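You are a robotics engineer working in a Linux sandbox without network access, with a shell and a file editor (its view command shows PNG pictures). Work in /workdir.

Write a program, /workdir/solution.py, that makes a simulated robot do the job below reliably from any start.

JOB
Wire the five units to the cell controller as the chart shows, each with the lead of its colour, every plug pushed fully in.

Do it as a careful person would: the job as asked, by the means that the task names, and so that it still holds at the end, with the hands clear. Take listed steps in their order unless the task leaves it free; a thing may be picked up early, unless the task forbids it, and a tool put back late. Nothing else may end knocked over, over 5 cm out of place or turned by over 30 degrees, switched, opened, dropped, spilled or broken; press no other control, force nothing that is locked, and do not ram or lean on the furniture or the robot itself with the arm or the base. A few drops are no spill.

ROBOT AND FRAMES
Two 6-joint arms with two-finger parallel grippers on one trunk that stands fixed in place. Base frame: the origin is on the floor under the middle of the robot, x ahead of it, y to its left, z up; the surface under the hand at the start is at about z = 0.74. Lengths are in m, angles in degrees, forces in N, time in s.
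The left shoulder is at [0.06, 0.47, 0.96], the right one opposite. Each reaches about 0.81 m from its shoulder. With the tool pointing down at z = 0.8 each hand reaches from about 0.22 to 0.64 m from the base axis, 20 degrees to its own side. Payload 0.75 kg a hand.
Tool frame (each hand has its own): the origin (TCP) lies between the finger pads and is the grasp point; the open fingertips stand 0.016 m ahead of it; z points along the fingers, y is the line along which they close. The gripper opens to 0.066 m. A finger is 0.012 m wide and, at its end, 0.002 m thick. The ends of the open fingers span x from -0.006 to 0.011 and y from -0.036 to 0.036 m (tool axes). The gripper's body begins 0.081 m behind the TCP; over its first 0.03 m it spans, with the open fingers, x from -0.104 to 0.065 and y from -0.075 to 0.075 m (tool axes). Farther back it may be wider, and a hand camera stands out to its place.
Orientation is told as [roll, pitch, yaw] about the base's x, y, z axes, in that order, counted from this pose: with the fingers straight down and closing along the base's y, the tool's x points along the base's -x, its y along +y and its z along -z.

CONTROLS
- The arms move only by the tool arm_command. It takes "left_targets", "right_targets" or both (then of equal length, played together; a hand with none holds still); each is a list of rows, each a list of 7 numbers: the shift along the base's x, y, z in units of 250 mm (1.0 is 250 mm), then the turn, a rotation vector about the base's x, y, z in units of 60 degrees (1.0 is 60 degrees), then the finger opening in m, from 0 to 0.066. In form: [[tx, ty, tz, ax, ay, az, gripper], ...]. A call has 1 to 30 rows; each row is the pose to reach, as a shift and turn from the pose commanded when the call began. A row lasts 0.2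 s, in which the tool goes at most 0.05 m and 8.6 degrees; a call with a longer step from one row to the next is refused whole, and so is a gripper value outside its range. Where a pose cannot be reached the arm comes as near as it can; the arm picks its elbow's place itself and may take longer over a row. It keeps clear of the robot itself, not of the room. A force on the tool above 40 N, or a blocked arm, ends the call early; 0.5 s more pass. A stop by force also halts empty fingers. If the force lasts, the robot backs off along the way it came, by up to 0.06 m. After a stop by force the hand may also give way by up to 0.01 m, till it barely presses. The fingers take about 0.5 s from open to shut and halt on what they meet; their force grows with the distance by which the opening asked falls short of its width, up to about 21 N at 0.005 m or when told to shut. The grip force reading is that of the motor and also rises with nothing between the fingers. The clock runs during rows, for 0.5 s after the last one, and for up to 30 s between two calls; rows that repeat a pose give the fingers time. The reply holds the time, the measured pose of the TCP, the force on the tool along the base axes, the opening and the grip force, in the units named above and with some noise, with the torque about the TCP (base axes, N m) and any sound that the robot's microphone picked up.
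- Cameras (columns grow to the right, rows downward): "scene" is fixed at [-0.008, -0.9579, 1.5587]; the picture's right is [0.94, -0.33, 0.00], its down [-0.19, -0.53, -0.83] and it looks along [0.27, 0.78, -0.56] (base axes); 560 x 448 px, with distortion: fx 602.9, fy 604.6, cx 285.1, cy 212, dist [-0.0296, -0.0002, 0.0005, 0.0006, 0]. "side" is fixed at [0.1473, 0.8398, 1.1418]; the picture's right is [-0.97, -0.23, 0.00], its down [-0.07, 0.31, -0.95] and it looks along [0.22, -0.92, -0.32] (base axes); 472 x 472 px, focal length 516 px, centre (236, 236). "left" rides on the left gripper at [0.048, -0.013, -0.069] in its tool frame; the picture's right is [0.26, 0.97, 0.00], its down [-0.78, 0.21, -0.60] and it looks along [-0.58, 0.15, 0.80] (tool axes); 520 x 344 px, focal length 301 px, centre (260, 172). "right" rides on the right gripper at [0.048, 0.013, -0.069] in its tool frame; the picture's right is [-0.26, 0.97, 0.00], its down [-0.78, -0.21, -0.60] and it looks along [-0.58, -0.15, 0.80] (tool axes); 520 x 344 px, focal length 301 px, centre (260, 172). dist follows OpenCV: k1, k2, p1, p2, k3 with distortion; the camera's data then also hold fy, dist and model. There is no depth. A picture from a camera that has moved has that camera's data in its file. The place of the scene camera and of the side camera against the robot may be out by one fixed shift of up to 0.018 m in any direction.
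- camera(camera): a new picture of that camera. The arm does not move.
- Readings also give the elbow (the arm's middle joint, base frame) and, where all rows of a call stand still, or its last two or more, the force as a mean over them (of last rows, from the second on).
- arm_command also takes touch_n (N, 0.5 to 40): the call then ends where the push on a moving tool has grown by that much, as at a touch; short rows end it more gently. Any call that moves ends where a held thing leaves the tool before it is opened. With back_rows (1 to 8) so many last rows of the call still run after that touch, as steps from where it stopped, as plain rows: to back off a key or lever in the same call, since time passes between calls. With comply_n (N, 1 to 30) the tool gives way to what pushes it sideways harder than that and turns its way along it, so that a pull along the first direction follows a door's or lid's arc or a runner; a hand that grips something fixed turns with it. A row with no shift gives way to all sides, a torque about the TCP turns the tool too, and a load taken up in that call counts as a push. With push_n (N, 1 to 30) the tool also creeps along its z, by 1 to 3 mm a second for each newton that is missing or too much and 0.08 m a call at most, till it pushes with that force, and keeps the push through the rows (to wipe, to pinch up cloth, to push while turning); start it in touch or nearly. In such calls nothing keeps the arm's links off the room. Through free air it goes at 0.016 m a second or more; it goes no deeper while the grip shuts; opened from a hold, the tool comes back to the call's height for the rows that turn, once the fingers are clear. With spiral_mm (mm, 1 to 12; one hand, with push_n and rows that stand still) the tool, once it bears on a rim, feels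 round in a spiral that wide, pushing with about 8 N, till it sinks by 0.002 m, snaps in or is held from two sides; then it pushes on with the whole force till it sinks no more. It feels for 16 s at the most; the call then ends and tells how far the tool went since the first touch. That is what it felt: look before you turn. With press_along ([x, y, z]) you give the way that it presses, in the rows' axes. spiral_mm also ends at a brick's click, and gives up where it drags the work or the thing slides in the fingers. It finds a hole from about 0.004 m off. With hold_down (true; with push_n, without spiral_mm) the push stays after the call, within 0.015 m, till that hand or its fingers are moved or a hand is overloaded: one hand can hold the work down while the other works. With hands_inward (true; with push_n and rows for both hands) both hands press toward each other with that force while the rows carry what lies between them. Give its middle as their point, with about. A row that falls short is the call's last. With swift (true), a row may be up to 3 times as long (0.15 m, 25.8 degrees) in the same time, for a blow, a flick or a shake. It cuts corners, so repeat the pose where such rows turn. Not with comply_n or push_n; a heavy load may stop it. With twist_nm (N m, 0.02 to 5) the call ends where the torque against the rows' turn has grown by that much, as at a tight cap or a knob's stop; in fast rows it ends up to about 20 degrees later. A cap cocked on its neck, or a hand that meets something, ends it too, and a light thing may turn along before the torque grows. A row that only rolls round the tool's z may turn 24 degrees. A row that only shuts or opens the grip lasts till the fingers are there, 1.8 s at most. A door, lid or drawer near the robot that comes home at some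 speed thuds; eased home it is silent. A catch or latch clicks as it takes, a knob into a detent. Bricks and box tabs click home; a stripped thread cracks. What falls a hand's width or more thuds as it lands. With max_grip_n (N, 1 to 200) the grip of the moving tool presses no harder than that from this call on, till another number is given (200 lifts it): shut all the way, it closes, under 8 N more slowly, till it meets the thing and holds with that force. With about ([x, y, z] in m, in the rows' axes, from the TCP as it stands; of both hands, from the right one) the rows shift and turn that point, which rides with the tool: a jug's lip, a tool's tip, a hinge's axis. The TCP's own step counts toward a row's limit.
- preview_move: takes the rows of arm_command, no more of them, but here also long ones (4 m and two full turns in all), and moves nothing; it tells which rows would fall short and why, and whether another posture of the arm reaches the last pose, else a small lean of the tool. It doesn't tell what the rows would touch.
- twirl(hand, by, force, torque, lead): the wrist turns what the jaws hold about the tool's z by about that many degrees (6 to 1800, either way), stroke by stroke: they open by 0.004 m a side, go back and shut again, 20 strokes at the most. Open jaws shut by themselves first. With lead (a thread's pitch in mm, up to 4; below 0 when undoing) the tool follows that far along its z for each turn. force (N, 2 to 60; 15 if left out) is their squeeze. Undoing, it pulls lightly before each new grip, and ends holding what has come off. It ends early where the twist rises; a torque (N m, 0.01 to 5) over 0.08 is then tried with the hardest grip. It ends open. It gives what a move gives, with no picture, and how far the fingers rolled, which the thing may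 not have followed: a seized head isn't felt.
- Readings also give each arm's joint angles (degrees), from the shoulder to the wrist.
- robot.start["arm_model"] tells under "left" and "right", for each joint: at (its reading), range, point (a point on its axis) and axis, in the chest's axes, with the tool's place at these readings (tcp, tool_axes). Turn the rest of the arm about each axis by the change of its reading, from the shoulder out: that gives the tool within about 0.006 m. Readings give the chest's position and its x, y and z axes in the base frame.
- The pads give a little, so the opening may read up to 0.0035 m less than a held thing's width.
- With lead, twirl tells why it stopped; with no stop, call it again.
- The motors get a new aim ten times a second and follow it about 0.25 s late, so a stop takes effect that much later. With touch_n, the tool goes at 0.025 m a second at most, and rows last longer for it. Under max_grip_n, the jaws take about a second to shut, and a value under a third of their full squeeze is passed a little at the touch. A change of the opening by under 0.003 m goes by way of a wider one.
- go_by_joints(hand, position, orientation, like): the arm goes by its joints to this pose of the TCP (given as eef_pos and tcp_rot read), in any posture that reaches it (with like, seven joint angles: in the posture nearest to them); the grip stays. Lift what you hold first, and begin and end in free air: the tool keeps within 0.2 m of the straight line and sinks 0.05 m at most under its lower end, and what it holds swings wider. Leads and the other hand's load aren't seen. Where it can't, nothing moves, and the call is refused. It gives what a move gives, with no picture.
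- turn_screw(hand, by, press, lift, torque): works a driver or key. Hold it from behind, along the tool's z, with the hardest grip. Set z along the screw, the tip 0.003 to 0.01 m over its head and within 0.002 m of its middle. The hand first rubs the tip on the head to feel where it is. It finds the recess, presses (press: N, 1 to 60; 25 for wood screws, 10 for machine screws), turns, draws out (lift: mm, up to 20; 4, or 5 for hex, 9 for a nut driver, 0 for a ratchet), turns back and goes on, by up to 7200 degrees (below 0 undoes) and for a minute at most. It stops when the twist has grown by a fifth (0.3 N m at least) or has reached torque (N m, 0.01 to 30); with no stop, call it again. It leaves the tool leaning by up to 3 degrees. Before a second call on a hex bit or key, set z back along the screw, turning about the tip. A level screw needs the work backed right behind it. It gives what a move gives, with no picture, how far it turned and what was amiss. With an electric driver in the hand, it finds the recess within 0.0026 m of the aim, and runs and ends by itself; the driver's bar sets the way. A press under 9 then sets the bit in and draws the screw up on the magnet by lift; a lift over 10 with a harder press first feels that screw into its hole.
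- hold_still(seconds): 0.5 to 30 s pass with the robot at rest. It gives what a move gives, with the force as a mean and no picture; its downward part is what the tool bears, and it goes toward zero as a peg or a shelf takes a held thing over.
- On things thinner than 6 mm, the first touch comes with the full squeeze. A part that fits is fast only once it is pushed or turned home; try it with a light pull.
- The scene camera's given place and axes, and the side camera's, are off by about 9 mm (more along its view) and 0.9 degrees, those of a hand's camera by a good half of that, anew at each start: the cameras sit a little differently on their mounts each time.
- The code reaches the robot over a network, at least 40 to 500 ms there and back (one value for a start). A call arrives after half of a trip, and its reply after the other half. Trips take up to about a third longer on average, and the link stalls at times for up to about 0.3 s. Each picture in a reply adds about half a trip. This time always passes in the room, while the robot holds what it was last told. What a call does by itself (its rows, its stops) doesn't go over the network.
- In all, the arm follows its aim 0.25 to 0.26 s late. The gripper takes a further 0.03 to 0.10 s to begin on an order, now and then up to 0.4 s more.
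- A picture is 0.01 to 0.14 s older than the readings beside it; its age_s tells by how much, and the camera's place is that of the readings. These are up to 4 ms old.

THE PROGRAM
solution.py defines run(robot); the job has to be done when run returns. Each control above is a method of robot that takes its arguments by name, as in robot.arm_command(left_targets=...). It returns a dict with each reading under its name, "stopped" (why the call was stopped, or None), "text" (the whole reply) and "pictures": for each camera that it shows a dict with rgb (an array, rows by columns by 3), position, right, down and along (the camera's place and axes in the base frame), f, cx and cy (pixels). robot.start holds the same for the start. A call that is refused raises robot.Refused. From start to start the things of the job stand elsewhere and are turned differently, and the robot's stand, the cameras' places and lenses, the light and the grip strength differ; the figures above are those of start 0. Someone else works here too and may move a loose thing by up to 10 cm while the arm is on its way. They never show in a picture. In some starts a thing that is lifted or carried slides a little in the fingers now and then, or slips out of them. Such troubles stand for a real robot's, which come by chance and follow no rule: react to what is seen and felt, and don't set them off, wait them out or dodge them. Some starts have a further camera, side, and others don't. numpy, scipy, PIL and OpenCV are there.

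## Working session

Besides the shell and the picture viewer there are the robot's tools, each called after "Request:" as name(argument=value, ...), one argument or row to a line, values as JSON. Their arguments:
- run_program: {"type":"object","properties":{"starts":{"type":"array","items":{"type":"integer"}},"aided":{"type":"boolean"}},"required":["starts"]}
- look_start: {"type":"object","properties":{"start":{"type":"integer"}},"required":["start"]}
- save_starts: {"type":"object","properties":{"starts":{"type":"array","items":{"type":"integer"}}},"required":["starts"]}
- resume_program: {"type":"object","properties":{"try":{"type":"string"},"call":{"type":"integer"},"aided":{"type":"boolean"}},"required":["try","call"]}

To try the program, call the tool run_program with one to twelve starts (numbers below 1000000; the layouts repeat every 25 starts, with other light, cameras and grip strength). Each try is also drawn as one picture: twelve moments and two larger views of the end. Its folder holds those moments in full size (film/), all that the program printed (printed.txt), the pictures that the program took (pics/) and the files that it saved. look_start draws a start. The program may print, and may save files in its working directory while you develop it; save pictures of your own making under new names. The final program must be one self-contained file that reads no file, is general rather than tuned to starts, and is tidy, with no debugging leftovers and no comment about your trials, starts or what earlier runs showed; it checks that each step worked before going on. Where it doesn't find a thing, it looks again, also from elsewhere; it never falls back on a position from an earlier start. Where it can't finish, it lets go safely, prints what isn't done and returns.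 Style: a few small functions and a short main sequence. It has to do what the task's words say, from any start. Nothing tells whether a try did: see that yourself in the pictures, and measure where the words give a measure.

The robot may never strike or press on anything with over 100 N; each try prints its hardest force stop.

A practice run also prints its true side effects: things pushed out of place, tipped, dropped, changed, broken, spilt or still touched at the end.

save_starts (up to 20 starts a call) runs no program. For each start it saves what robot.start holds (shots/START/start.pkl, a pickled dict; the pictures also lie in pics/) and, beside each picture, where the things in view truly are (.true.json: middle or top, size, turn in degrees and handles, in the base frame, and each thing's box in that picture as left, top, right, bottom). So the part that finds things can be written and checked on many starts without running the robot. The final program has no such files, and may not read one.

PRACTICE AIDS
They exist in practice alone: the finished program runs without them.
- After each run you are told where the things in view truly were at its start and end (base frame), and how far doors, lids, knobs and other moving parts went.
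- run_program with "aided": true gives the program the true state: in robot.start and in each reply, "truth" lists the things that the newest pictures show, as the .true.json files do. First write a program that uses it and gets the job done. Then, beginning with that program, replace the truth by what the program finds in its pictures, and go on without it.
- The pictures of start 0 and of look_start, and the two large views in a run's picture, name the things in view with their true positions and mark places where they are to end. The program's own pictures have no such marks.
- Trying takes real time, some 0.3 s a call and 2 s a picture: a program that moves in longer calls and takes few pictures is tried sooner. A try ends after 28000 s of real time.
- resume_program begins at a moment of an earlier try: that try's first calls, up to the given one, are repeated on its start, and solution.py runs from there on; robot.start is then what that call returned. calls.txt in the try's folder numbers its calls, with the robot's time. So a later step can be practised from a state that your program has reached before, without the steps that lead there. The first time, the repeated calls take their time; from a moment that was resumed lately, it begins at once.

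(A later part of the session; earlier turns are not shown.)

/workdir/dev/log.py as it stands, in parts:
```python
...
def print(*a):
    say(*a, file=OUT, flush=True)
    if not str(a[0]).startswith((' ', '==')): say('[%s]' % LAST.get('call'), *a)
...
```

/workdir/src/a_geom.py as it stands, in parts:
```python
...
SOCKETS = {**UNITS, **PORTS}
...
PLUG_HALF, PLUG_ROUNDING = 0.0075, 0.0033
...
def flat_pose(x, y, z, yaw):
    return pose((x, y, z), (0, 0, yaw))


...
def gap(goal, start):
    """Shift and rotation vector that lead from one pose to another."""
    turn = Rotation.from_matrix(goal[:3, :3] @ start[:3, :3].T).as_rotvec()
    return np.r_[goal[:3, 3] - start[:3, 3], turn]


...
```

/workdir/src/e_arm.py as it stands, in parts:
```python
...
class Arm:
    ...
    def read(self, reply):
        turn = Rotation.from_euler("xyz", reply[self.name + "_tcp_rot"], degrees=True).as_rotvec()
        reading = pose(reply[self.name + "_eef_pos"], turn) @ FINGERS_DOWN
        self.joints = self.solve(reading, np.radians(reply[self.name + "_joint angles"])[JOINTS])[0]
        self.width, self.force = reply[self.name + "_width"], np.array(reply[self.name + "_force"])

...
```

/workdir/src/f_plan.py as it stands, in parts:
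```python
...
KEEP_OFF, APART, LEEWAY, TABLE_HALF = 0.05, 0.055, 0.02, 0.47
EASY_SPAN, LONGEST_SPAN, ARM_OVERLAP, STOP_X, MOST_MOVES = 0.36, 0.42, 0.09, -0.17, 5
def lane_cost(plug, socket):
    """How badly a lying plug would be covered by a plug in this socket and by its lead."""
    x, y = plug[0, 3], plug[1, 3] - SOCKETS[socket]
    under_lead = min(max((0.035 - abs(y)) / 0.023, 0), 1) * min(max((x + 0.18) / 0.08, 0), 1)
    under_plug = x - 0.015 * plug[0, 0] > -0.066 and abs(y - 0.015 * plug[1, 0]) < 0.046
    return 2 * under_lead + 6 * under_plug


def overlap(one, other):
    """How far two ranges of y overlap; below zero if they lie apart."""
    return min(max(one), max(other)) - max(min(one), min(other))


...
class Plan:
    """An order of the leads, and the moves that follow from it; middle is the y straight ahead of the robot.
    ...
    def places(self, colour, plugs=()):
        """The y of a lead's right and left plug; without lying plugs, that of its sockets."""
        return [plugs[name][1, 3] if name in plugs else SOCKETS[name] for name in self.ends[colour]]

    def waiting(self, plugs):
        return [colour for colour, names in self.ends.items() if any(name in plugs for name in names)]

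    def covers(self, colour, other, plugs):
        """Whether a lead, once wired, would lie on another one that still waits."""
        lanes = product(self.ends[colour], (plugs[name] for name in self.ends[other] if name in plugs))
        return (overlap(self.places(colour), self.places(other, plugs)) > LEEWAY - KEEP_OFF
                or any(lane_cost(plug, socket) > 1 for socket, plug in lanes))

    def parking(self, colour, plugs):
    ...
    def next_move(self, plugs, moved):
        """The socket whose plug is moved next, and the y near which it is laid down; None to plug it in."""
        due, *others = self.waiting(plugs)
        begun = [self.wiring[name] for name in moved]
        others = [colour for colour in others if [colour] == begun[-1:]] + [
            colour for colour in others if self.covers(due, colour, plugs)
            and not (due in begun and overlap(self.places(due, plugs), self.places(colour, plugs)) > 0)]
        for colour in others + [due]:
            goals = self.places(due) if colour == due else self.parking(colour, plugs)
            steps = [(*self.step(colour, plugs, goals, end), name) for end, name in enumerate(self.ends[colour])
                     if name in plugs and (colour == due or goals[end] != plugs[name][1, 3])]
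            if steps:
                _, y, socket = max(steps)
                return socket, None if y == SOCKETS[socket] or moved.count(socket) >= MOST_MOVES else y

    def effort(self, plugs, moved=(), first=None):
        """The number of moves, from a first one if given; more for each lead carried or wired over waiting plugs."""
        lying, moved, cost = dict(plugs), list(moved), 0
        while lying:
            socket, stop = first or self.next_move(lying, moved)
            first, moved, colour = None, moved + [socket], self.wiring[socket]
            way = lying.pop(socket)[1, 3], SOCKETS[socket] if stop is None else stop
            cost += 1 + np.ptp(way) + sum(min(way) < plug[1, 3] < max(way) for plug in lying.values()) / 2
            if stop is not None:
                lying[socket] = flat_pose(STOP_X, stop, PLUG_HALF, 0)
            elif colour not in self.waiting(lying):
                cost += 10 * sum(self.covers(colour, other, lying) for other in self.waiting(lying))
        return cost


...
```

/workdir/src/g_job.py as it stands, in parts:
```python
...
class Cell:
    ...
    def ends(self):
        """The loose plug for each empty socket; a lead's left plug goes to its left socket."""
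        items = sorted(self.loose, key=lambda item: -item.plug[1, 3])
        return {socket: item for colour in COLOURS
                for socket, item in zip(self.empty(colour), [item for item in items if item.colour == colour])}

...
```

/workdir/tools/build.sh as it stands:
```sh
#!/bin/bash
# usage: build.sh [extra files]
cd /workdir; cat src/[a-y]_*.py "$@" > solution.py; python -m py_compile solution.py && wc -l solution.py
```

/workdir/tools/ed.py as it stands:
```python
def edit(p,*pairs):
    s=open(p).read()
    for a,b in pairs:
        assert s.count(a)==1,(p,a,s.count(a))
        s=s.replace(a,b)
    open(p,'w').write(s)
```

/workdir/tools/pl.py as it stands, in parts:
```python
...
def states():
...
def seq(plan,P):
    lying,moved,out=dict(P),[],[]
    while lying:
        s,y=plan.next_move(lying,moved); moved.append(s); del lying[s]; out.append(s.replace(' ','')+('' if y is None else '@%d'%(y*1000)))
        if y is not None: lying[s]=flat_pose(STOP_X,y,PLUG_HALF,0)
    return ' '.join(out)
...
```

```bash
cd /workdir && python - <<'E'
exec(open('tools/ed.py').read())
edit('src/f_plan.py',
('''                lying[socket] = flat_pose(STOP_X, stop, PLUG_HALF, 0)
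''','''                lying[socket] = flat_pose(STOP_X, stop, PLUG_HALF, 0)
                cost += abs(stop) > max(np.abs([*SOCKETS.values()]))
'''))
E
cat > /tmp/t.py <<'E'
exec(open('tools/pl.py').read().split("if __name__")[0])
for lay in (7,8,10,13):
    P,m=states()[lay]
    print(lay,{k:tuple((gap(v,np.eye(4))[[0,1,5]]*[1000,1000,57]).round().astype(int).tolist()) for k,v in P.items()})
    for o in ('red green black yellow blue','red yellow green black blue','red green yellow black blue'):
        p=Plan(W,o.split(),m); print('  ',o,'%.1f'%p.effort(P),seq(p,P))
E
python /tmp/t.py
```

```text
7 {'SUPPLY': (-133, 181, 0), '24 V': (-132, 110, 0), 'STOP': (-88, -158, 3), 'IN 2': (-86, -228, 1), 'OUT 3': (-159, -280, 21), 'LAMP': (-135, -344, 21), 'IN 1': (-119, 322, -1), 'DOOR': (-122, 251, -2), 'OUT 1': (-59, 27, -24), 'HORN': (-86, -36, -25)}
   red green black yellow blue 23.6 IN1@425 DOOR@370 24V SUPPLY STOP@104 IN2@49 STOP IN2@77 OUT3 LAMP HORN@-80 OUT1 HORN IN2 DOOR@19 IN1 DOOR
   red yellow green black blue 31.4 IN1@425 DOOR@370 24V SUPPLY HORN@-392 OUT1@-337 HORN@-449 OUT1@-394 STOP@80 IN2 STOP OUT3 LAMP OUT1@-30 HORN OUT1 DOOR@19 IN1 DOOR
   red green yellow black blue 23.6 IN1@425 DOOR@370 24V SUPPLY STOP@104 IN2@49 STOP IN2@77 OUT3 LAMP HORN@-80 OUT1 IN2 HORN DOOR@19 IN1 DOOR
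8 {'SUPPLY': (-113, 202, -2), '24 V': (-116, 131, -2), 'STOP': (-56, -39, 20), 'IN 2': (-32, -104, 22), 'OUT 3': (-49, -213, -3), 'LAMP': (-57, -283, -6), 'IN 1': (-98, 320, -22), 'DOOR': (-125, 256, -22), 'OUT 1': (-27, 77, -28), 'HORN': (-62, 16, -29)}
   red green black yellow blue 31.4 IN1@425 DOOR@370 24V SUPPLY STOP IN2@127 LAMP OUT3 HORN@-80 OUT1 HORN IN2 DOOR@5 IN1 DOOR
   red yellow green black blue 27.9 HORN@-343 OUT1@-129 HORN@-388 OUT1@-333 IN1@425 DOOR@370 24V SUPPLY STOP IN2 LAMP OUT3 OUT1@-84 HORN OUT1 DOOR@5 IN1 DOOR
   red green yellow black blue 28.9 HORN@-343 OUT1@-129 HORN@-388 OUT1@-333 IN1@425 DOOR@370 24V SUPPLY IN2@-94 LAMP OUT3 STOP IN2 OUT1@-84 HORN OUT1 DOOR@5 IN1 DOOR
10 {'SUPPLY': (-56, 185, 0), '24 V': (-55, 115, -1), 'STOP': (-32, -161, -20), 'IN 2': (-60, -225, -21), 'OUT 3': (-122, -213, -6), 'LAMP': (-129, -282, -5), 'IN 1': (-190, 327, 39), 'DOOR': (-143, 261, 46), 'OUT 1': (-44, 27, -11), 'HORN': (-58, -40, -10)}
   red green black yellow blue 24.0 IN1@425 DOOR@370 24V SUPPLY STOP@110 IN2@55 STOP IN2@77 LAMP OUT3 HORN@-80 OUT1 HORN IN2 DOOR@19 IN1 DOOR
   red yellow green black blue 26.5 IN1@425 DOOR@370 24V SUPPLY HORN@-387 OUT1@-332 STOP@80 IN2 STOP LAMP OUT3 OUT1 HORN DOOR@19 IN1 DOOR
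   red green yellow black blue 24.0 IN1@425 DOOR@370 24V SUPPLY STOP@110 IN2@55 STOP IN2@77 LAMP OUT3 HORN@-80 OUT1 IN2 HORN DOOR@19 IN1 DOOR
13 {'SUPPLY': (-96, 172, -19), '24 V': (-122, 107, -22), 'STOP': (-126, -110, -26), 'IN 2': (-156, -174, -27), 'OUT 3': (-107, -279, 30), 'LAMP': (-71, -339, 29), 'IN 1': (-85, 309, 25), 'DOOR': (-54, 245, 23), 'OUT 1': (-68, -11, 28), 'HORN': (-35, -73, 27)}
   red green black yellow blue 29.2 IN1@425 DOOR@370 24V SUPPLY STOP@79 IN2@24 OUT1@184 HORN@129 OUT3 LAMP HORN@-80 OUT1 HORN IN2 STOP DOOR@19 IN1 DOOR
   red yellow green black blue 30.4 IN1@425 DOOR@370 24V SUPPLY STOP@79 IN2 STOP OUT3 LAMP OUT1 HORN DOOR@19 IN1 DOOR
   red green yellow black blue 29.2 IN1@425 DOOR@370 24V SUPPLY STOP@79 IN2@24 HORN@-431 OUT1@-389 OUT3 LAMP IN2 STOP OUT1@-55 HORN OUT1 DOOR@19 IN1 DOOR
```

```bash
cd /workdir && python - <<'E'
exec(open('tools/ed.py').read())
edit('src/f_plan.py',
('''    def covers(self, colour, other, plugs):
        """Whether a lead, once wired, would lie on another one that still waits."""
        lanes = product(self.ends[colour], (plugs[name] for name in self.ends[other] if name in plugs))
        return (overlap(self.places(colour), self.places(other, plugs)) > LEEWAY - KEEP_OFF
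                or any(lane_cost(plug, socket) > 1 for socket, plug in lanes))
''','''    def in_lane(self, colour, plug):
        return any(lane_cost(plug, socket) > 1 for socket in self.ends[colour])

    def covers(self, colour, other, plugs):
        """Whether a lead, once wired, would lie on another one that still waits."""
        return (overlap(self.places(colour), self.places(other, plugs)) > LEEWAY - KEEP_OFF
                or any(self.in_lane(colour, plugs[name]) for name in self.ends[other] if name in plugs))
'''),
('''                     if name in plugs and (colour == due or goals[end] != plugs[name][1, 3])]
''','''                     if name in plugs
                     and (colour == due or goals[end] != plugs[name][1, 3] or self.in_lane(due, plugs[name]))]
'''))
E
tools/build.sh; python tools/pl.py
```

```text
1757 solution.py
0 m-24 22.4 r178/112 g-250/-319 y-96/-164 k30/-38 b334/264 1.1s
      IN1@425 DOOR@370 24V SUPPLY STOP@135 IN2@65 OUT3 LAMP HORN@-80 OUT1 IN2 STOP HORN DOOR@19 IN1 DOOR
1 m-39 21.1 r176/107 g-216/-281 y-59/-118 k13/-53 b377/309 1.0s
      IN1@425 DOOR@370 24V SUPPLY STOP IN2@63 LAMP OUT3 HORN@-80 OUT1 IN2 HORN DOOR@5 IN1 DOOR
2 m17 23.7 r194/120 g-300/-368 y-146/-216 k48/-17 b312/246 0.9s
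      IN1@425 DOOR@370 24V SUPPLY STOP@107 IN2@52 STOP IN2@98 OUT3 LAMP HORN@-80 OUT1 IN2 HORN DOOR@19 IN1 DOOR
3 m51 20.7 r185/124 g-271/-327 k23/-43 y-1/-71 b344/276 0.9s
      IN1@425 DOOR@370 24V SUPPLY OUT3 LAMP STOP IN2@73 HORN@-80 OUT1 HORN IN2 DOOR@19 IN1 DOOR
4 m29 20.4 r171/102 y-119/-189 g-263/-328 k-10/-79 b291/230 0.9s
      IN1@425 DOOR@370 24V SUPPLY STOP@80 IN2 STOP OUT3 LAMP OUT1 HORN DOOR@19 IN1 DOOR
5 m60 20.3 r140/70 y-98/-168 g-255/-319 k-11/-70 b346/286 0.9s
      IN1@425 DOOR@370 SUPPLY 24V STOP@80 IN2 STOP OUT3 LAMP OUT1 HORN DOOR@19 IN1 DOOR
6 m-84 20.7 r165/106 g-157/-226 k21/-48 y-7/-77 b322/255 0.9s
      IN1@425 DOOR@370 24V SUPPLY OUT3 LAMP STOP IN2@71 HORN@-80 OUT1 HORN IN2 DOOR@5 IN1 DOOR
7 m14 23.6 r181/110 g-280/-344 y-158/-228 k27/-36 b322/251 1.0s
      IN1@425 DOOR@370 24V SUPPLY STOP@104 IN2@49 STOP IN2@77 OUT3 LAMP HORN@-80 OUT1 IN2 HORN DOOR@19 IN1 DOOR
8 m-39 22.4 r202/131 g-213/-283 k77/16 y-39/-104 b320/256 1.0s
      OUT1@77 IN1@425 DOOR@370 24V SUPPLY STOP IN2@127 LAMP OUT3 HORN@-80 OUT1 HORN IN2 DOOR@5 IN1 DOOR
9 m-80 21.4 r151/85 g-255/-322 y-100/-167 k9/-54 b333/269 0.8s
      IN1@425 DOOR@370 SUPPLY 24V STOP@114 IN2@59 OUT3 LAMP HORN OUT1 IN2 STOP DOOR@5 IN1 DOOR
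10 m20 24.0 r185/115 g-213/-282 y-161/-225 k27/-40 b327/261 1.1s
      IN1@425 DOOR@370 24V SUPPLY STOP@110 IN2@55 STOP IN2@77 LAMP OUT3 HORN@-80 OUT1 IN2 HORN DOOR@19 IN1 DOOR
11 m116 23.0 r255/185 g-234/-302 y-130/-199 k44/-24 b319/254 1.1s
      IN1@425 DOOR@370 24V SUPPLY STOP@149 IN2@94 LAMP OUT3 HORN@-80 OUT1 STOP IN2 HORN DOOR@26 IN1 DOOR
12 m-27 23.5 r147/80 g-316/-380 y-146/-212 k18/-49 b391/323 0.7s
      IN1@425 DOOR@370 SUPPLY 24V STOP@62 IN2@7 STOP IN2@68 OUT3 LAMP HORN@-80 OUT1 IN2 HORN DOOR@17 IN1 DOOR
13 m-10 21.4 r172/107 y-110/-174 g-279/-339 k-11/-73 b309/245 1.0s
      IN1@425 DOOR@370 24V SUPPLY STOP@79 IN2 STOP HORN@-73 OUT3 LAMP OUT1 HORN DOOR@19 IN1 DOOR
14 m66 21.5 r143/83 g-295/-365 y-125/-195 k4/-57 b350/288 0.9s
      IN1@425 DOOR@370 SUPPLY 24V STOP@109 IN2@54 OUT3 LAMP HORN OUT1 IN2 STOP DOOR@19 IN1 DOOR
15 m117 23.6 r212/142 g-211/-273 k104/36 y-88/-156 b319/249 1.1s
      OUT1@75 IN1@425 DOOR@370 24V SUPPLY STOP@180 IN2@125 LAMP OUT3 HORN@-80 OUT1 HORN STOP IN2 DOOR@27 IN1 DOOR
16 m21 23.4 r188/119 g-211/-281 y-91/-159 k45/-17 b319/248 1.0s
      IN1@425 DOOR@370 24V SUPPLY STOP@111 IN2@56 STOP IN2@95 LAMP OUT3 HORN@-80 OUT1 IN2 HORN DOOR@19 IN1 DOOR
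17 m-75 22.2 r216/155 g-239/-296 y-86/-148 k29/-38 b379/309 0.9s
      IN1@425 DOOR@370 24V SUPPLY STOP@134 IN2@79 LAMP OUT3 HORN@-80 OUT1 IN2 STOP HORN DOOR@5 IN1 DOOR
18 m-31 21.6 r151/87 g-318/-384 y-68/-135 k27/-35 b308/241 0.8s
      IN1@425 DOOR@370 SUPPLY 24V STOP IN2@58 OUT3 LAMP HORN@-80 OUT1 IN2 HORN DOOR@13 IN1 DOOR
19 m23 20.4 r192/122 y-135/-189 g-278/-343 k-11/-67 b315/245 0.9s
      IN1@425 DOOR@370 24V SUPPLY STOP@80 IN2 STOP OUT3 LAMP OUT1 HORN DOOR@19 IN1 DOOR
20 m23 22.4 r176/113 g-236/-295 y-113/-180 k10/-52 b316/251 1.0s
      IN1@425 DOOR@370 24V SUPPLY STOP@113 IN2@58 LAMP OUT3 HORN@-80 OUT1 IN2 STOP HORN DOOR@19 IN1 DOOR
21 m26 24.2 r77/11 g-270/-325 y-112/-181 k32/-36 b307/245 1.0s
      IN1@425 DOOR@370 SUPPLY 24V STOP@116 IN2@61 STOP IN2@82 OUT3 LAMP HORN@-80 OUT1 IN2 HORN DOOR@19 IN1 DOOR
22 m85 22.6 r162/97 g-270/-326 y-96/-163 k53/-16 b308/249 1.0s
      IN1@425 DOOR@370 SUPPLY 24V STOP@158 IN2@103 OUT3 LAMP HORN@-80 OUT1 STOP IN2 HORN DOOR@19 IN1 DOOR
23 m25 24.1 r184/116 g-236/-299 k148/79 y-114/-183 b312/249 1.0s
      HORN@-64 OUT1@-9 IN1@425 DOOR@370 24V SUPPLY STOP@96 IN2@41 OUT3 LAMP OUT1 HORN IN2 STOP DOOR@19 IN1 DOOR
24 m-35 21.3 r180/118 g-230/-293 y-109/-169 k8/-60 b300/246 1.0s
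      IN1@425 DOOR@370 24V SUPPLY STOP@113 IN2@54 LAMP OUT3 HORN OUT1 IN2 STOP DOOR@9 IN1 DOOR
```

```bash
cd /workdir && for f in runs/02[1-4]*/log.txt; do t=$(grep -h '^TWIST' $f | tr '\n' ' '); if [ -n "$t" ]; then echo "$(dirname $f | cut -c6-) $t"; grep -m4 '^== job' $f | cut -c1-260 | sed -n '1p;3p'; fi; done | cut -c1-240 | head -90
```

```text
021_start127 TWIST 2.0 15 ['blue', 'red'] TWIST 2.0 16 ['red', 'black'] 
== job SUPPLY 0.28158385338806385 loose red(-98 194 9) red(-138 120 20) yel(-96 -216 -6) yel(-88 -147 -6) gre(-123 -300 12) gre(-107 -370 10) blu(-167 312 25) blu(-137 246 23) bla(-60 48 0) bla(-67 -18 -13)
== job OUT 1 0.15578523347622544 loose red(-129 287 26) red(-138 120 20) yel(-88 -147 -7) yel(-96 -216 -7) gre(-106 -370 10) gre(-123 -302 10) blu(-167 312 25) blu(-206 277 20) bla(-60 48 0) bla(-67 -17 -14)
021_start129 TWIST -2.0 15 ['blue', 'red'] TWIST -2.0 18 ['yellow', 'green'] 
== job IN 2 -0.2988611930631868 loose red(-54 171 -12) red(-71 102 -11) yel(-77 -189 10) yel(-89 -119 11) gre(-40 -263 -21) gre(-69 -328 -25) blu(-102 291 26) blu(-67 230 26) bla(-97 -79 -7) bla(-89 -10 -6)
== job DOOR 0.136207153709337 loose red(-54 171 -13) red(-71 101 -14) yel(-89 -120 9) yel(-134 -264 -32) gre(-69 -328 -24) gre(-175 -291 -32) blu(-102 291 26) blu(-67 230 26) bla(-97 -79 -7) bla(-89 -10 -7)
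021_start138 TWIST 2.0 15 ['blue', 'red'] 
== job SUPPLY 0.28106575906884645 loose red(-96 172 -19) red(-122 107 -21) yel(-126 -111 -26) yel(-156 -174 -25) gre(-108 -279 30) gre(-71 -339 29) blu(-85 309 25) blu(-54 246 24) bla(-68 -11 28) bla(-35 -73 28)
021_start149 TWIST -2.0 18 ['blue', 'red'] 
== job DOOR 0.14608599319818433 loose red(-101 181 -24) red(-132 118 -23) yel(-133 -168 -29) yel(-98 -109 -29) gre(-60 -293 -26) gre(-28 -230 -27) blu(-199 299 46) blu(-153 246 38) bla(-52 8 5) bla(-39 -59 9)
022_start152 TWIST 2.0 15 ['blue', 'red'] TWIST 2.0 16 ['red', 'black'] 
== job SUPPLY 0.2814058320033731 loose red(-98 194 9) red(-138 120 19) yel(-96 -216 -6) yel(-89 -146 -5) gre(-123 -300 12) gre(-106 -369 11) blu(-167 312 25) blu(-137 246 23) bla(-60 48 0) bla(-67 -17 -14)
== job OUT 1 0.15553639200278843 loose red(-112 296 25) red(-138 120 20) yel(-88 -147 -8) yel(-96 -216 -6) gre(-123 -301 14) gre(-104 -369 -170) blu(-167 312 25) blu(-189 287 19) bla(-60 48 0) bla(-67 -17 -13)
022_start154 TWIST -2.0 18 ['yellow', 'green'] 
== job IN 2 -0.2989793234771104 loose red(-54 171 -13) red(-70 101 -14) yel(-77 -189 10) yel(-89 -119 11) gre(-40 -263 -21) gre(-69 -328 -24) blu(-102 291 26) blu(-66 230 26) bla(-97 -79 -7) bla(-89 -10 -7)
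== job OUT 1 None loose red(-71 103 -10) red(-54 171 -13) yel(-132 -263 -32) yel(-89 -119 11) gre(-69 -328 -24) gre(-174 -289 -32) blu(-99 294 26) blu(-66 230 26) bla(-97 -79 -7) bla(-88 -10 -6)
022_start162 TWIST 2.0 17 ['black', 'yellow'] 
== job STOP -0.014228215930304516 loose red(-76 147 18) red(-54 80 17) yel(-76 -212 -18) yel(-53 -147 -15) gre(-67 -317 -25) gre(-98 -380 -27) blu(-38 324 -14) blu(-20 391 -13) bla(-33 -49 9) bla(-47 18 13)
== job HORN -0.000714968579673729 loose red(-55 80 20) red(-76 147 19) yel(-76 -213 -18) yel(-118 -35 23) gre(-67 -317 -25) gre(-99 -379 -27) blu(-20 391 -13) blu(-38 323 -12) bla(-47 18 13) bla(-33 -49 9)
022_start163 TWIST 2.0 15 ['blue', 'red'] 
== job SUPPLY 0.2809613579259358 loose red(-96 172 -19) red(-122 107 -22) yel(-126 -110 -26) yel(-156 -174 -27) gre(-107 -279 30) gre(-71 -339 29) blu(-85 309 25) blu(-54 245 23) bla(-68 -11 28) bla(-35 -73 27)
== job OUT 1 None loose red(-99 261 25) red(-121 107 -22) yel(-156 -175 -27) yel(-126 -111 -27) gre(-109 -281 31) gre(-71 -339 29) blu(-156 267 33) blu(-85 309 25) bla(-68 -11 28) bla(-36 -73 28)
022_start167 TWIST 2.0 14 ['blue', 'red'] 
== job SUPPLY 0.34444612622563053 loose red(-93 155 -28) red(-56 216 -26) yel(-89 -85 -16) yel(-117 -148 -23) gre(-113 -296 -35) gre(-72 -240 -35) blu(-51 309 7) blu(-60 379 9) bla(-31 -38 12) bla(-45 30 11)
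== job SUPPLY None loose red(-78 341 7) red(-93 155 -28) yel(-89 -85 -16) yel(-117 -148 -23) gre(-113 -296 -35) gre(-72 -240 -35) blu(-60 380 6) blu(-131 358 27) bla(-31 -38 12) bla(-45 30 11)
022_start174 TWIST -2.0 18 ['blue', 'red'] 
== job DOOR 0.14594184910960098 loose red(-101 180 -25) red(-132 116 -23) yel(-133 -168 -29) yel(-98 -108 -29) gre(-60 -293 -26) gre(-28 -231 -31) blu(-199 300 45) blu(-153 247 37) bla(-52 8 4) bla(-40 -60 8)
== job LAMP None loose red(-132 117 -26) red(-169 124 -24) yel(-133 -168 -29) yel(-98 -108 -29) gre(-60 -293 -26) gre(-27 -230 -26) blu(-199 300 45) blu(-132 156 -24) bla(-52 8 4) bla(-40 -60 8)
023_start175 TWIST -2.0 17 ['black', 'yellow'] 
== job HORN -0.13108059427628016 loose red(-97 178 22) red(-74 112 22) yel(-24 -96 -7) yel(-40 -164 -10) gre(-53 -250 9) gre(-40 -319 9) blu(-30 264 -2) blu(-26 334 -2) bla(-47 30 7) bla(-40 -38 1)
== job 24 V None loose red(-98 175 18) red(-74 109 17) yel(-143 -149 -52) yel(-40 -164 -11) gre(-54 -250 10) gre(-40 -319 9) blu(-27 334 -2) blu(-30 264 -2) bla(-48 29 7) bla(-106 -110 -15)
023_start177 TWIST 2.0 15 ['blue', 'red'] TWIST 2.0 16 ['red', 'black'] 
== job SUPPLY 0.281736190609127 loose red(-97 194 8) red(-138 120 18) yel(-96 -216 -5) yel(-88 -146 -5) gre(-123 -300 13) gre(-106 -368 13) blu(-166 312 25) blu(-137 246 23) bla(-60 48 0) bla(-67 -17 -13)
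== job OUT 1 0.15541678666745054 loose red(-111 296 24) red(-138 120 18) yel(-96 -218 -9) yel(-88 -148 -9) gre(-123 -304 8) gre(-105 -372 7) blu(-90 357 26) blu(-167 312 26) bla(-60 48 0) bla(-66 -17 -13)
023_start179 TWIST -2.0 18 ['yellow', 'green'] 
== job IN 2 -0.29888779521972686 loose red(-71 103 -11) red(-54 171 -13) yel(-77 -189 10) yel(-89 -119 10) gre(-40 -263 -21) gre(-69 -328 -24) blu(-102 291 26) blu(-67 230 26) bla(-97 -79 -6) bla(-89 -10 -6)
== job OUT 1 None loose red(-54 172 -10) red(-71 103 -11) yel(-74 -289 -20) yel(-89 -119 11) gre(-69 -328 -24) gre(-152 -302 -10) blu(-102 291 26) blu(-67 230 26) bla(-97 -79 -7) bla(-88 -10 -7)
023_start184 TWIST -2.0 14 ['blue', 'red'] TWIST -2.0 16 ['black', 'yellow'] 
== job HORN -0.13667631621996923 loose red(-71 150 -20) red(-97 85 -22) yel(-104 -168 -9) yel(-75 -101 -16) gre(-95 -325 157) gre(-75 -255 -16) blu(-69 269 24) blu(-98 333 28) bla(-113 9 22) bla(-85 -55 26)
== job DOOR 0.11603979287893987 loose red(-71 151 -21) red(-97 85 -22) yel(-104 -165 -5) yel(-163 -139 -8) gre(-97 -321 -18) gre(-74 -255 -15) blu(-69 269 24) blu(-98 333 27) bla(-113 9 24) bla(-160 -118 -8)
023_start187 TWIST 2.0 19 ['black', 'yellow'] 
== job STOP -0.014132031503330436 loose red(-74 147 17) red(-55 80 20) yel(-76 -212 -18) yel(-53 -146 -14) gre(-67 -316 -25) gre(-98 -380 -28) blu(-38 323 -13) blu(-20 391 -13) bla(-33 -49 9) bla(-47 18 13)
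== job DOOR 0.32357268803578554 loose red(-76 148 20) red(-54 81 21) yel(-76 -212 -17) yel(-117 -34 20) gre(-67 -316 -25) gre(-98 -380 -28) blu(-38 323 -13) blu(-20 391 -13) bla(-47 18 13) bla(-166 -11 10)
023_start190 TWIST -2.0 17 ['red', 'black'] 
== job 24 V 0.0696659373143813 loose red(-57 142 -1) red(-58 212 0) yel(-44 -156 -8) yel(-38 -87 -3) gre(-67 -211 -31) gre(-102 -272 -31) blu(-27 319 -2) blu(-30 249 -2) bla(-68 36 -14) bla(-52 104 -12)
== job 24 V None loose red(-135 95 -15) red(-58 214 4) yel(-45 -157 -8) yel(-38 -87 -3) gre(-67 -211 -31) gre(-102 -272 -31) blu(-30 249 0) blu(-27 320 -1) bla(-68 36 -13) bla(-160 68 -32)
023_start193 TWIST -2.0 15 ['blue', 'red'] 
== job DOOR 0.11674730002050071 loose red(-29 151 -24) red(-58 87 -25) yel(-104 -68 17) yel(-86 -134 16) gre(-73 -318 20) gre(-48 -384 18) blu(-55 308 20) blu(-29 241 24) bla(-26 -35 28) bla(-58 27 26)
== job HORN -0.16481969565247448 loose red(-59 89 -24) red(-119 90 -42) yel(-86 -134 16) yel(-104 -66 17) gre(-73 -318 21) gre(-48 -384 18) blu(-55 308 20) blu(-56 137 -4) bla(-57 27 27) bla(-26 -35 28)
024_start204 TWIST -2.0 14 ['blue', 'red'] TWIST -2.0 17 ['yellow', 'green'] 
== job IN 2 -0.29897128868908607 loose red(-54 171 -10) red(-71 102 -11) yel(-89 -119 10) yel(-77 -189 10) gre(-40 -263 -22) gre(-69 -328 -24) blu(-102 291 26) blu(-67 230 26) bla(-97 -79 -7) bla(-89 -10 -7)
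== job DOOR 0.1361691157491141 loose red(-54 171 -13) red(-71 101 -14) yel(-74 -288 -21) yel(-89 -119 10) gre(-68 -328 -24) gre(-152 -300 -11) blu(-102 291 26) blu(-67 230 26) bla(-97 -79 -6) bla(-89 -10 -7)
024_start209 TWIST -2.0 15 ['blue', 'red'] 
== job DOOR 0.11608010581312855 loose red(-72 151 -21) red(-98 85 -21) yel(-105 -167 -7) yel(-75 -100 -13) gre(-97 -322 -17) gre(-75 -255 -17) blu(-69 269 24) blu(-98 333 26) bla(-113 9 23) bla(-85 -54 25)
== job OUT 1 None loose red(-59 58 -19) red(-98 85 -14) yel(-104 -167 -6) yel(-75 -101 -14) gre(-97 -322 -17) gre(-75 -255 -17) blu(-64 109 -21) blu(-98 333 26) bla(-113 9 23) bla(-85 -54 26)
024_start215 TWIST -2.0 17 ['red', 'black'] 
== job 24 V 0.0696761769961088 loose red(-56 142 0) red(-58 212 0) yel(-45 -156 -8) yel(-38 -88 -5) gre(-68 -211 -31) gre(-102 -273 -31) blu(-27 319 -2) blu(-29 249 -4) bla(-68 36 -14) bla(-52 104 -12)
== job 24 V None loose red(-58 214 4) red(-132 94 -17) yel(-45 -156 -8) yel(-38 -87 -3) gre(-68 -211 -31) gre(-102 -273 -31) blu(-28 320 -1) blu(-30 250 -1) bla(-69 36 -11) bla(-162 63 -31)
024_start217 TWIST 2.0 14 ['blue', 'red'] 
== job SUPPLY 0.34456761972387595 loose red(-93 155 -28) red(-57 216 -25) yel(-89 -86 -17) yel(-117 -148 -23) gre(-113 -296 -38) gre(-72 -239 -32) blu(-60 379 9) blu(-51 309 7) bla(-45 29 12) bla(-31 -38 12)
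== job SUPPLY None loose red(-92 155 -28) red(-79 341 5) yel(-117 -148 -23) yel(-89 -86 -17) gre(-113 -296 -38) gre(-72 -239 -32) blu(-106 360 7) blu(-60 380 4) bla(-45 30 11) bla(-31 -38 12)
024_start218 TWIST -2.0 15 ['blue', 'red'] 
== job DOOR 0.11671454776898976 loose red(-30 151 -23) red(-59 87 -25) yel(-86 -135 15) yel(-104 -68 16) gre(-73 -318 20) gre(-48 -384 17) blu(-55 308 20) blu(-30 241 24) bla(-26 -35 29) bla(-58 27 26)
== job HORN -0.16455203713640948 loose red(-58 89 -23) red(-72 124 -20) yel(-85 -134 17) yel(-104 -66 17) gre(-73 -318 20) gre(-48 -384 17) blu(-72 160 13) blu(-54 311 23) bla(-26 -35 29) bla(-57 27 28)
024_start219 TWIST 2.0 16 ['black', 'yellow'] 
== job STOP -0.03284830955406699 loose red(-66 122 1) red(-66 192 0) yel(-70 -135 -36) yel(-114 -189 -38) gre(-161 -278 19) gre(-137 -343 19) blu(-81 245 -4) blu(-75 315 -3) bla(-84 -11 36) bla(-41 -67 37)
== job 24 V None loose red(-66 191 0) red(-65 121 -1) yel(-126 -182 -30) yel(-88 -59 37) gre(-161 -279 19) gre(-137 -343 19) blu(-81 245 -4) blu(-76 315 -3) bla(-87 -12 32) bla(-145 -51 24)
024_start222 TWIST -2.0 14 ['blue', 'red'] 
== job DOOR 0.12748806910201724 loose red(-46 162 -20) red(-69 97 -16) yel(-138 -163 -15) yel(-118 -96 -15) gre(-32 -326 33) gre(-75 -270 35) blu(-176 308 32) blu(-137 249 31) bla(-42 -16 2) bla(-44 53 1)
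== job OUT 3 -0.2703614722855778 loose red(-69 95 -20) red(-159 123 -28) yel(-138 -163 -14) yel(-118 -95 -16) gre(-31 -327 29) gre(-75 -270 34) blu(-176 308 32) blu(-119 153 -28) bla(-42 -16 2) bla(-44 53 2)
024_start224 TWIST -2.0 18 ['blue', 'red'] 
== job DOOR 0.14592673552778954 loose red(-101 180 -24) red(-132 118 -23) yel(-98 -109 -29) yel(-133 -169 -29) gre(-60 -293 -27) gre(-27 -230 -26) blu(-199 300 45) blu(-153 246 37) bla(-52 8 5) bla(-40 -60 8)
== job DOOR 0.1459107482174464 loose red(-101 180 -25) red(-132 116 -23) yel(-98 -109 -29) yel(-133 -169 -29) gre(-60 -293 -27) gre(-27 -230 -26) blu(-151 247 37) blu(-199 300 45) bla(-52 8 5) bla(-40 -60 8)
```

```bash
cd /workdir && cat src/c_plug.py; sed -n 1,60p src/a_geom.py
```

```text
# ---------------------------------------------------------------- plugs

# Rolls and dips (degrees) at which a plug may rest on the table.
SLANTS = [(15, 0), (-15, 0), (35, 0), (-35, 0)] + [(roll, dip) for dip in (22, 40, 58) for roll in (0, 30, -30)]


def plug_outline(view, frame):
    """Points on a plug's outline as the camera sees it, their outward normals and weights."""
    hulls = [cv2.convexHull(np.float32(view.pixels(part, frame)), returnPoints=False)[:, 0] for part in PLUG_PARTS]
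    points, normals = [], []
    for index, part in enumerate(PLUG_PARTS):
        corners = part[np.r_[hulls[index], hulls[index][0]]]
        pixels = view.pixels(corners, frame)
        lengths = np.r_[0, np.cumsum(norm(np.diff(pixels, axis=0), axis=1))]
        other = np.float32(view.pixels(PLUG_PARTS[1 - index][hulls[1 - index]], frame))
        for length in np.linspace(0, lengths[-1], (64, 24)[index], endpoint=False):
            k = np.searchsorted(lengths, length, "right") - 1
            share = (length - lengths[k]) / (lengths[k + 1] - lengths[k])
            along = (pixels[k + 1] - pixels[k]) / (lengths[k + 1] - lengths[k])
            point = corners[k] + share * (corners[k + 1] - corners[k])
            covered = cv2.pointPolygonTest(other, tuple(map(float, view.pixels(point, frame))), True) > -1
            if not covered and point[0] > BOOT_END + 0.001:
                points.append(point)
                normals.append((along[1], -along[0]))
    points = np.array(points)
    return points, np.array(normals), np.where(points[:, 0] < PLUG_REAR, 0.5, 1.0)


def hide_plug(view, plug):
    for part in PLUG_PARTS:
        paint(view.clear, view.pixels(apply(plug, part)), 0, 3)


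def fit_plug(view, colour, guess, doubt):
    """A plug's pose from its outline near a guess, and the share of the outline that fits.

    doubt tells how far the guess may be off, along and about the plug's own axes.
    """
    size = BLACK_SIZE if colour == "black" else np.eye(4)

    def frame_of(x):
        return inv(view.camera) @ guess @ pose(x[:3], x[3:]) @ size

    state, _, fit = fit_edges(
        view, view.tone(colour), lambda frame: plug_outline(view, frame), frame_of,
        np.zeros(6), np.zeros(6), np.diag(np.square(doubt)), (4, 3, 2, 2))
    return guess @ pose(state[:3], state[3:]), fit.sum() / max(len(fit), 30)


def track_plug(view, colour, guess, doubt, spread):
    """As fit_plug, but it also searches within spread, in case the plug has moved."""
    frame = inv(view.camera) @ guess
    points, outward, _ = plug_outline(view, frame)
    step = np.clip(0.0012 * view.focal / norm(frame[:3, 3]), 2, 4)
    image = cv2.GaussianBlur(view.tone(colour), (0, 0), step / 2)
    x = best_guess(lambda x: contrast(view, image, points, outward, frame @ pose(x[:3], x[3:]), step),
                   np.zeros(6), spread, count=250)[0]
    near, far = (fit_plug(view, colour, start, doubt) for start in (guess, guess @ pose(x[:3], x[3:])))
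    return far if far[1] > near[1] + 0.06 else near


def without_others(view, colour):
    """The same picture with the other coloured leads marked as not clear."""
    view = copy(view)
    view.clear = view.clear * (cv2.dilate(view.covered(colour), np.ones((3, 3))) < 0.5)
    return view


def resting(plug, roll, dip):
    """The pose of a plug at this place that touches the table, rolled about its pin and nose down by dip."""
    plug = levelled(plug) @ pose(turn=(0, dip, 0)) @ pose(turn=(roll, 0, 0))
    corners = np.vstack([block([PLUG_REAR, PLUG_FRONT], *[[-PLUG_HALF, PLUG_HALF]] * 2), circle(PIN_TIP, 0.002)])
    return shifted(plug, (0, 0, -apply(plug, corners)[:, 2].min()))


def track_lying(view, colour, guess, reach):
    """As track_plug, for a plug on the table: its lead may hold it aslant, and other leads may cross it."""
    view = without_others(view, colour)
    spread = (reach, reach, 0, 0, 0, 20 * reach)
    best = track_plug(view, colour, levelled(guess), LYING_DOUBT, spread)
    for roll, dip in np.radians(SLANTS):
        if best[1] < (0.62 if dip else 0.75):
            plug = track_plug(view, colour, resting(guess, roll, dip), LYING_DOUBT, spread)[0]
            plug, fit = fit_plug(view, colour, plug, TILTED_DOUBT)
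            best = max(best, (plug, fit - (0.12 if dip else 0.05)), key=lambda item: item[1])
    return best


def leads_at(view, colour, plug, points):
    """How much another lead shows at each of these points of a plug's frame."""
    return sample(view.others(colour) * cv2.erode(view.clear, np.ones((7, 7))), view.pixels(apply(plug, points)))


def before_table(view, xs, zs):
    """Whether the camera sees points with these x and z against the open table, and not against the equipment."""
    eye = view.camera[:3, 3]
    return eye[0] + (xs - eye[0]) * eye[2] / (eye[2] - zs) < -0.003


def onto_lead(view, colour, spot):
    """A pose from follow_lead, moved sideways onto the lead as this view shows it."""
    points = block(np.linspace(-0.006, 0.006, 5), np.linspace(-0.012, 0.012, 25), [-0.005])
    shown = sample(view.likeness(colour) * view.clear, view.pixels(apply(spot, points)))
    return spot @ pose((0, shown @ points[:, 1] / (shown.sum() + 0.5), 0))


def follow_lead(view, colour, plug, count):
    """Poses every 6 mm along a lying plug's lead, heading toward the plug, and how plainly it shows at each."""
    image = np.maximum(view.likeness(colour) * view.clear, 0.4 * np.maximum(view.covered(colour), 1 - view.clear))
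    point, heading, frames, scores = apply(plug, (PLUG_REAR, 0, -0.003)), yaw_of(plug), [], []
    for index in range(count):
        turns = np.radians(np.arange(-40, 41, 5) if index else [0])
        ways = -np.c_[np.cos(heading + turns), np.sin(heading + turns), 0 * turns]
        along = sample(image, view.pixels(point + ways[:, None] * np.arange(0.004, 0.017, 0.002)[:, None])).mean(1)
        best = (along - 0.3 * turns ** 2).argmax()
        if along[best] < 0.3 or point[0] > -0.012:
            break
        point, heading = point + 0.006 * ways[best], heading + turns[best]
        frames.append(flat_pose(*point[:2], PLUG_HALF, heading))
        scores.append(along[best])
    return frames, scores


def lead_path(view, colour, plugs):
    """Points along a lying lead from one of its plugs to the other, and how much of its colour shows at each."""
    there, back = ([plug, *follow_lead(view, colour, plug, 39)[0]] for plug in plugs)
    path = np.array([spot[:3, 3] for spot in there + back[::-1]]) - (0, 0, 0.003)
    path = np.linspace(path[:-1], path[1:], 5, endpoint=False, axis=1).reshape(-1, 3)
    if colour == "black":
        return path, np.full(len(path), 0.68)
    across = np.cross(gaussian_filter1d(path, 4, axis=0, order=1), (0, 0, 1))
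    across = across[:, None] / (norm(across, axis=1)[:, None, None] + 1e-9) * np.linspace(-0.004, 0.004, 17)[:, None]
    shown = sample(view.rgb @ np.float32(COLOURS[colour]), view.pixels(path[:, None] + across)).max(1)
    return path, shown / np.maximum(median_filter(shown, 81, mode="nearest"), 0.01)


def unbroken(lead, other, index):
    """How well a lead keeps its colour all through its crossing with the other one at this index."""
    path, shown = lead
    stretches = label(KDTree(other[0]).query(path)[0] < 0.005)[0]
    return shown[stretches == stretches[index]].min()


def twist_of(view, *leads):
    """The half turns that two lying leads, each given as (colour, plugs), make about each other.

    Each crossing counts 1 or -1, by the way in which the upper lead passes over the lower.
    """
    one, other = (lead_path(view, *lead) for lead in leads)
    twist = 0
    for i, j in zip(*np.nonzero(norm(one[0][:-1, None] - other[0][:-1], axis=2) < 0.005)):
        (a, b), (c, d) = one[0][i:i + 2], other[0][j:j + 2]
        turn = np.cross(b - a, d - c)[2]
        shares = np.cross(c - a, [d - c, b - a])[:, 2] / (turn + 1e-15)
        if shares.min() >= 0 and shares.max() < 1:
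            twist += np.sign(turn * (unbroken(one, other, i) - unbroken(other, one, j)))
    return twist


def end_for_end(plug):
    return plug @ flat_pose(PLUG_FRONT + PLUG_REAR, 0, 0, np.pi)


def right_way_round(view, colour, plug):
    """Whether a lying plug's lead leaves it at the rear, as far as the picture tells."""
    rear, front = (sum(follow_lead(view, colour, way, 6)[1]) for way in (plug, end_for_end(plug)))
    return front < rear + 1.4


def lying_plugs(view, colour, least):
    """The plugs of a colour that lie on the table in this view and score more than least, as (pose, score)."""
    signs = (np.maximum(2 * view.likeness(colour), 1.2 * view.covered(colour)) - 1) * view.clear
    xs, ys = np.arange(-0.4, 0.05, MM), np.arange(-0.56, 0.56, MM)
    ground = view.matrix() @ np.array([[0, MM, xs[0]], [MM, 0, ys[0]], [0, 0, PLUG_HALF], [0, 0, 1]])
    plan = cv2.warpPerspective(signs, ground, (len(ys), len(xs)), flags=cv2.WARP_INVERSE_MAP | cv2.INTER_LINEAR)
    plan[~before_table(view, xs, PLUG_HALF)] = 0
    blobs = cv2.blur(plan, (11, 11)) - 0.7 * np.maximum(cv2.blur(plan, (61, 61)) + 0.3, 0)
    blobs[-50:] = blobs[:50] = blobs[:, -50:] = blobs[:, :50] = -1
    plugs = []
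    for _ in range(4):
        row, column = np.unravel_index(blobs.argmax(), blobs.shape)
        if blobs[row, column] < least:
            break
        patch = plan[row - 50:row + 51, column - 50:column + 51]
        plug, score = match_plug(view, patch, np.array([xs[row], ys[column], PLUG_HALF]))
        cv2.circle(blobs, (int(column), int(row)), 14, -1, -1)
        whole = sample(view.clear, view.pixels(apply(plug, block([-0.03, -0.015, 0, 0.018], [-0.01, 0, 0.01], [0]))))
        if score > least and whole.mean() > 0.8 and all(norm(gap(plug, other)[:3]) > 0.013 for other, _ in plugs):
            plug = plug if right_way_round(view, colour, plug) else end_for_end(plug)
            plug, fit = track_plug(without_others(view, colour), colour, plug, FAR_DOUBT, (0.006, 0, 0, 0, 0, 0))
            plugs.append((levelled(plug), min(score, fit - 0.08)))
    return [(plug, score) for plug, score in plugs if score > least]


def levelled(plug):
    return flat_pose(*plug[:2, 3], PLUG_HALF, yaw_of(plug))


def dip_of(plug):
    return np.arcsin(-plug[2, 0])


def upright(plug):
    """A lying plug's pose as the fingers take it: not rolled, and level unless it hangs nose down."""
    frame = shifted(levelled(plug), (0, 0, max(plug[2, 3] - PLUG_HALF - 0.001, 0)))
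    return frame @ pose(turn=(0, dip_of(plug) * (dip_of(plug) > 15 * DEG), 0))


def match_plug(view, patch, middle):
    """The best pose of a plug in a patch of a plan view of the table, and its score."""
    eye, best = view.camera[:3, 3], (None, -np.inf)
    lead = np.vstack([circle(BOOT_END, 0.002), circle(BOOT_END - 0.008, 0.002)])
    for yaw in np.arange(0, 360, 7.5) * DEG:
        shape = np.zeros((71, 71), np.float32)
        for part in (*PLUG_PARTS, lead):
            rays = apply(flat_pose(*middle, yaw), part) - eye
            flat = eye + rays * (middle[2] - eye[2]) / rays[:, 2:] - middle
            paint(shape, flat[:, 1::-1] / MM + 35, 1)
        rim = cv2.dilate(shape, np.ones((9, 9))) - shape
        scores = cv2.matchTemplate(patch, (shape - 0.3 * rim) / (shape + 0.3 * rim).sum(), cv2.TM_CCORR)
        if scores.max() > best[1]:
            row, column = np.unravel_index(scores.argmax(), scores.shape)
            best = flat_pose(*middle + np.array([row - 15, column - 15, 0]) * MM, yaw), scores.max()
    return best


def lead_points(view, colour):
    """Points on the table, in front of the equipment, that have a lead's colour."""
    points = block(np.arange(-0.35, -0.01, 0.003), np.arange(-0.45, 0.45, 0.003), [0.003])
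    pixels = view.pixels(points).reshape(-1, 300, 2)
    return points[sample(view.likeness(colour) * view.clear, pixels).ravel() > 0.4]
"""Wire five units to the cell controller as the chart shows.

All places are in the bench frame: its origin lies on the table under the middle
of the controller's front face, x points into that face, y to the left and z up.
Each arm learns where it stands in that frame from its own hand camera.
"""
from contextlib import suppress
from copy import copy
from functools import lru_cache
from itertools import pairwise, permutations, product

import cv2
import numpy as np
from numpy.linalg import inv, norm
from scipy.ndimage import gaussian_filter1d, label, median_filter
from scipy.spatial import KDTree
from scipy.spatial.transform import Rotation

MM = 0.001
DEG = np.pi / 180

# The equipment: middle and half width of each box, and the sockets from left to right.
UNITS = {"SUPPLY": 0.320, "STOP": 0.215, "DOOR": -0.200, "LAMP": -0.275, "HORN": -0.350}
PORTS = {"24 V": 0.125, "IN 1": 0.075, "IN 2": 0.025,
         "OUT 1": -0.025, "OUT 2": -0.075, "OUT 3": -0.125}
SOCKETS = {**UNITS, **PORTS}
ON_DARK = {*PORTS, "STOP"}
BOXES = [(0.320, 0.0446), (0.215, 0.0323), (0.0, 0.1493),
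         (-0.200, 0.0323), (-0.275, 0.0323), (-0.350, 0.0323)]
BOX_FOOT, BOX_TOP, BOX_FRONT, BOX_BACK = 0.0054, 0.0731, 0.0012, 0.0698
SOCKET_HEIGHT, HOLE_RADIUS, RING_RADIUS = 0.0417, 0.0033, 0.0074

# A plug, in its own frame: x points along the pin.
PLUG_HALF, PLUG_ROUNDING = 0.0075, 0.0033
PIN_TIP, PLUG_FRONT, PLUG_REAR, BOOT_END = 0.024, 0.014, -0.0151, -0.024
PIN_LENGTH = PIN_TIP - PLUG_FRONT
# The sheen on its rim makes a black plug look this much smaller.
BLACK_SIZE = np.diag([0.985, 0.97, 0.97, 1])

# A finger's outline from the hand camera, in the tool frame and from its pad outward.
FINGER = np.array([[17.9, 21.2, -30], [8.4, 1.85, 16], [7.5, 0, 16],
                   [-1.3, -0.1, 15.8], [-21.9, 5.6, -40]]) * MM

COLOURS = {"red": (1, -0.8, -0.2), "yellow": (0.3, 0.7, -1), "green": (-0.9, 1, -0.1),
           "blue": (-0.2, -0.8, 1), "black": (-1 / 3, -1 / 3, -1 / 3)}
HUES = {"red": 0, "yellow": 45, "green": 140, "blue": 220}


class Trouble(Exception):
    """A step did not work."""


# A fit to a picture that shows nothing of its model ends in one of the other errors.
FAULTS = (Trouble, ValueError, IndexError, cv2.error)


# ---------------------------------------------------------------- geometry

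def pose(place=(0, 0, 0), turn=(0, 0, 0)):
    """The 4 x 4 pose with this place and this rotation vector."""
```

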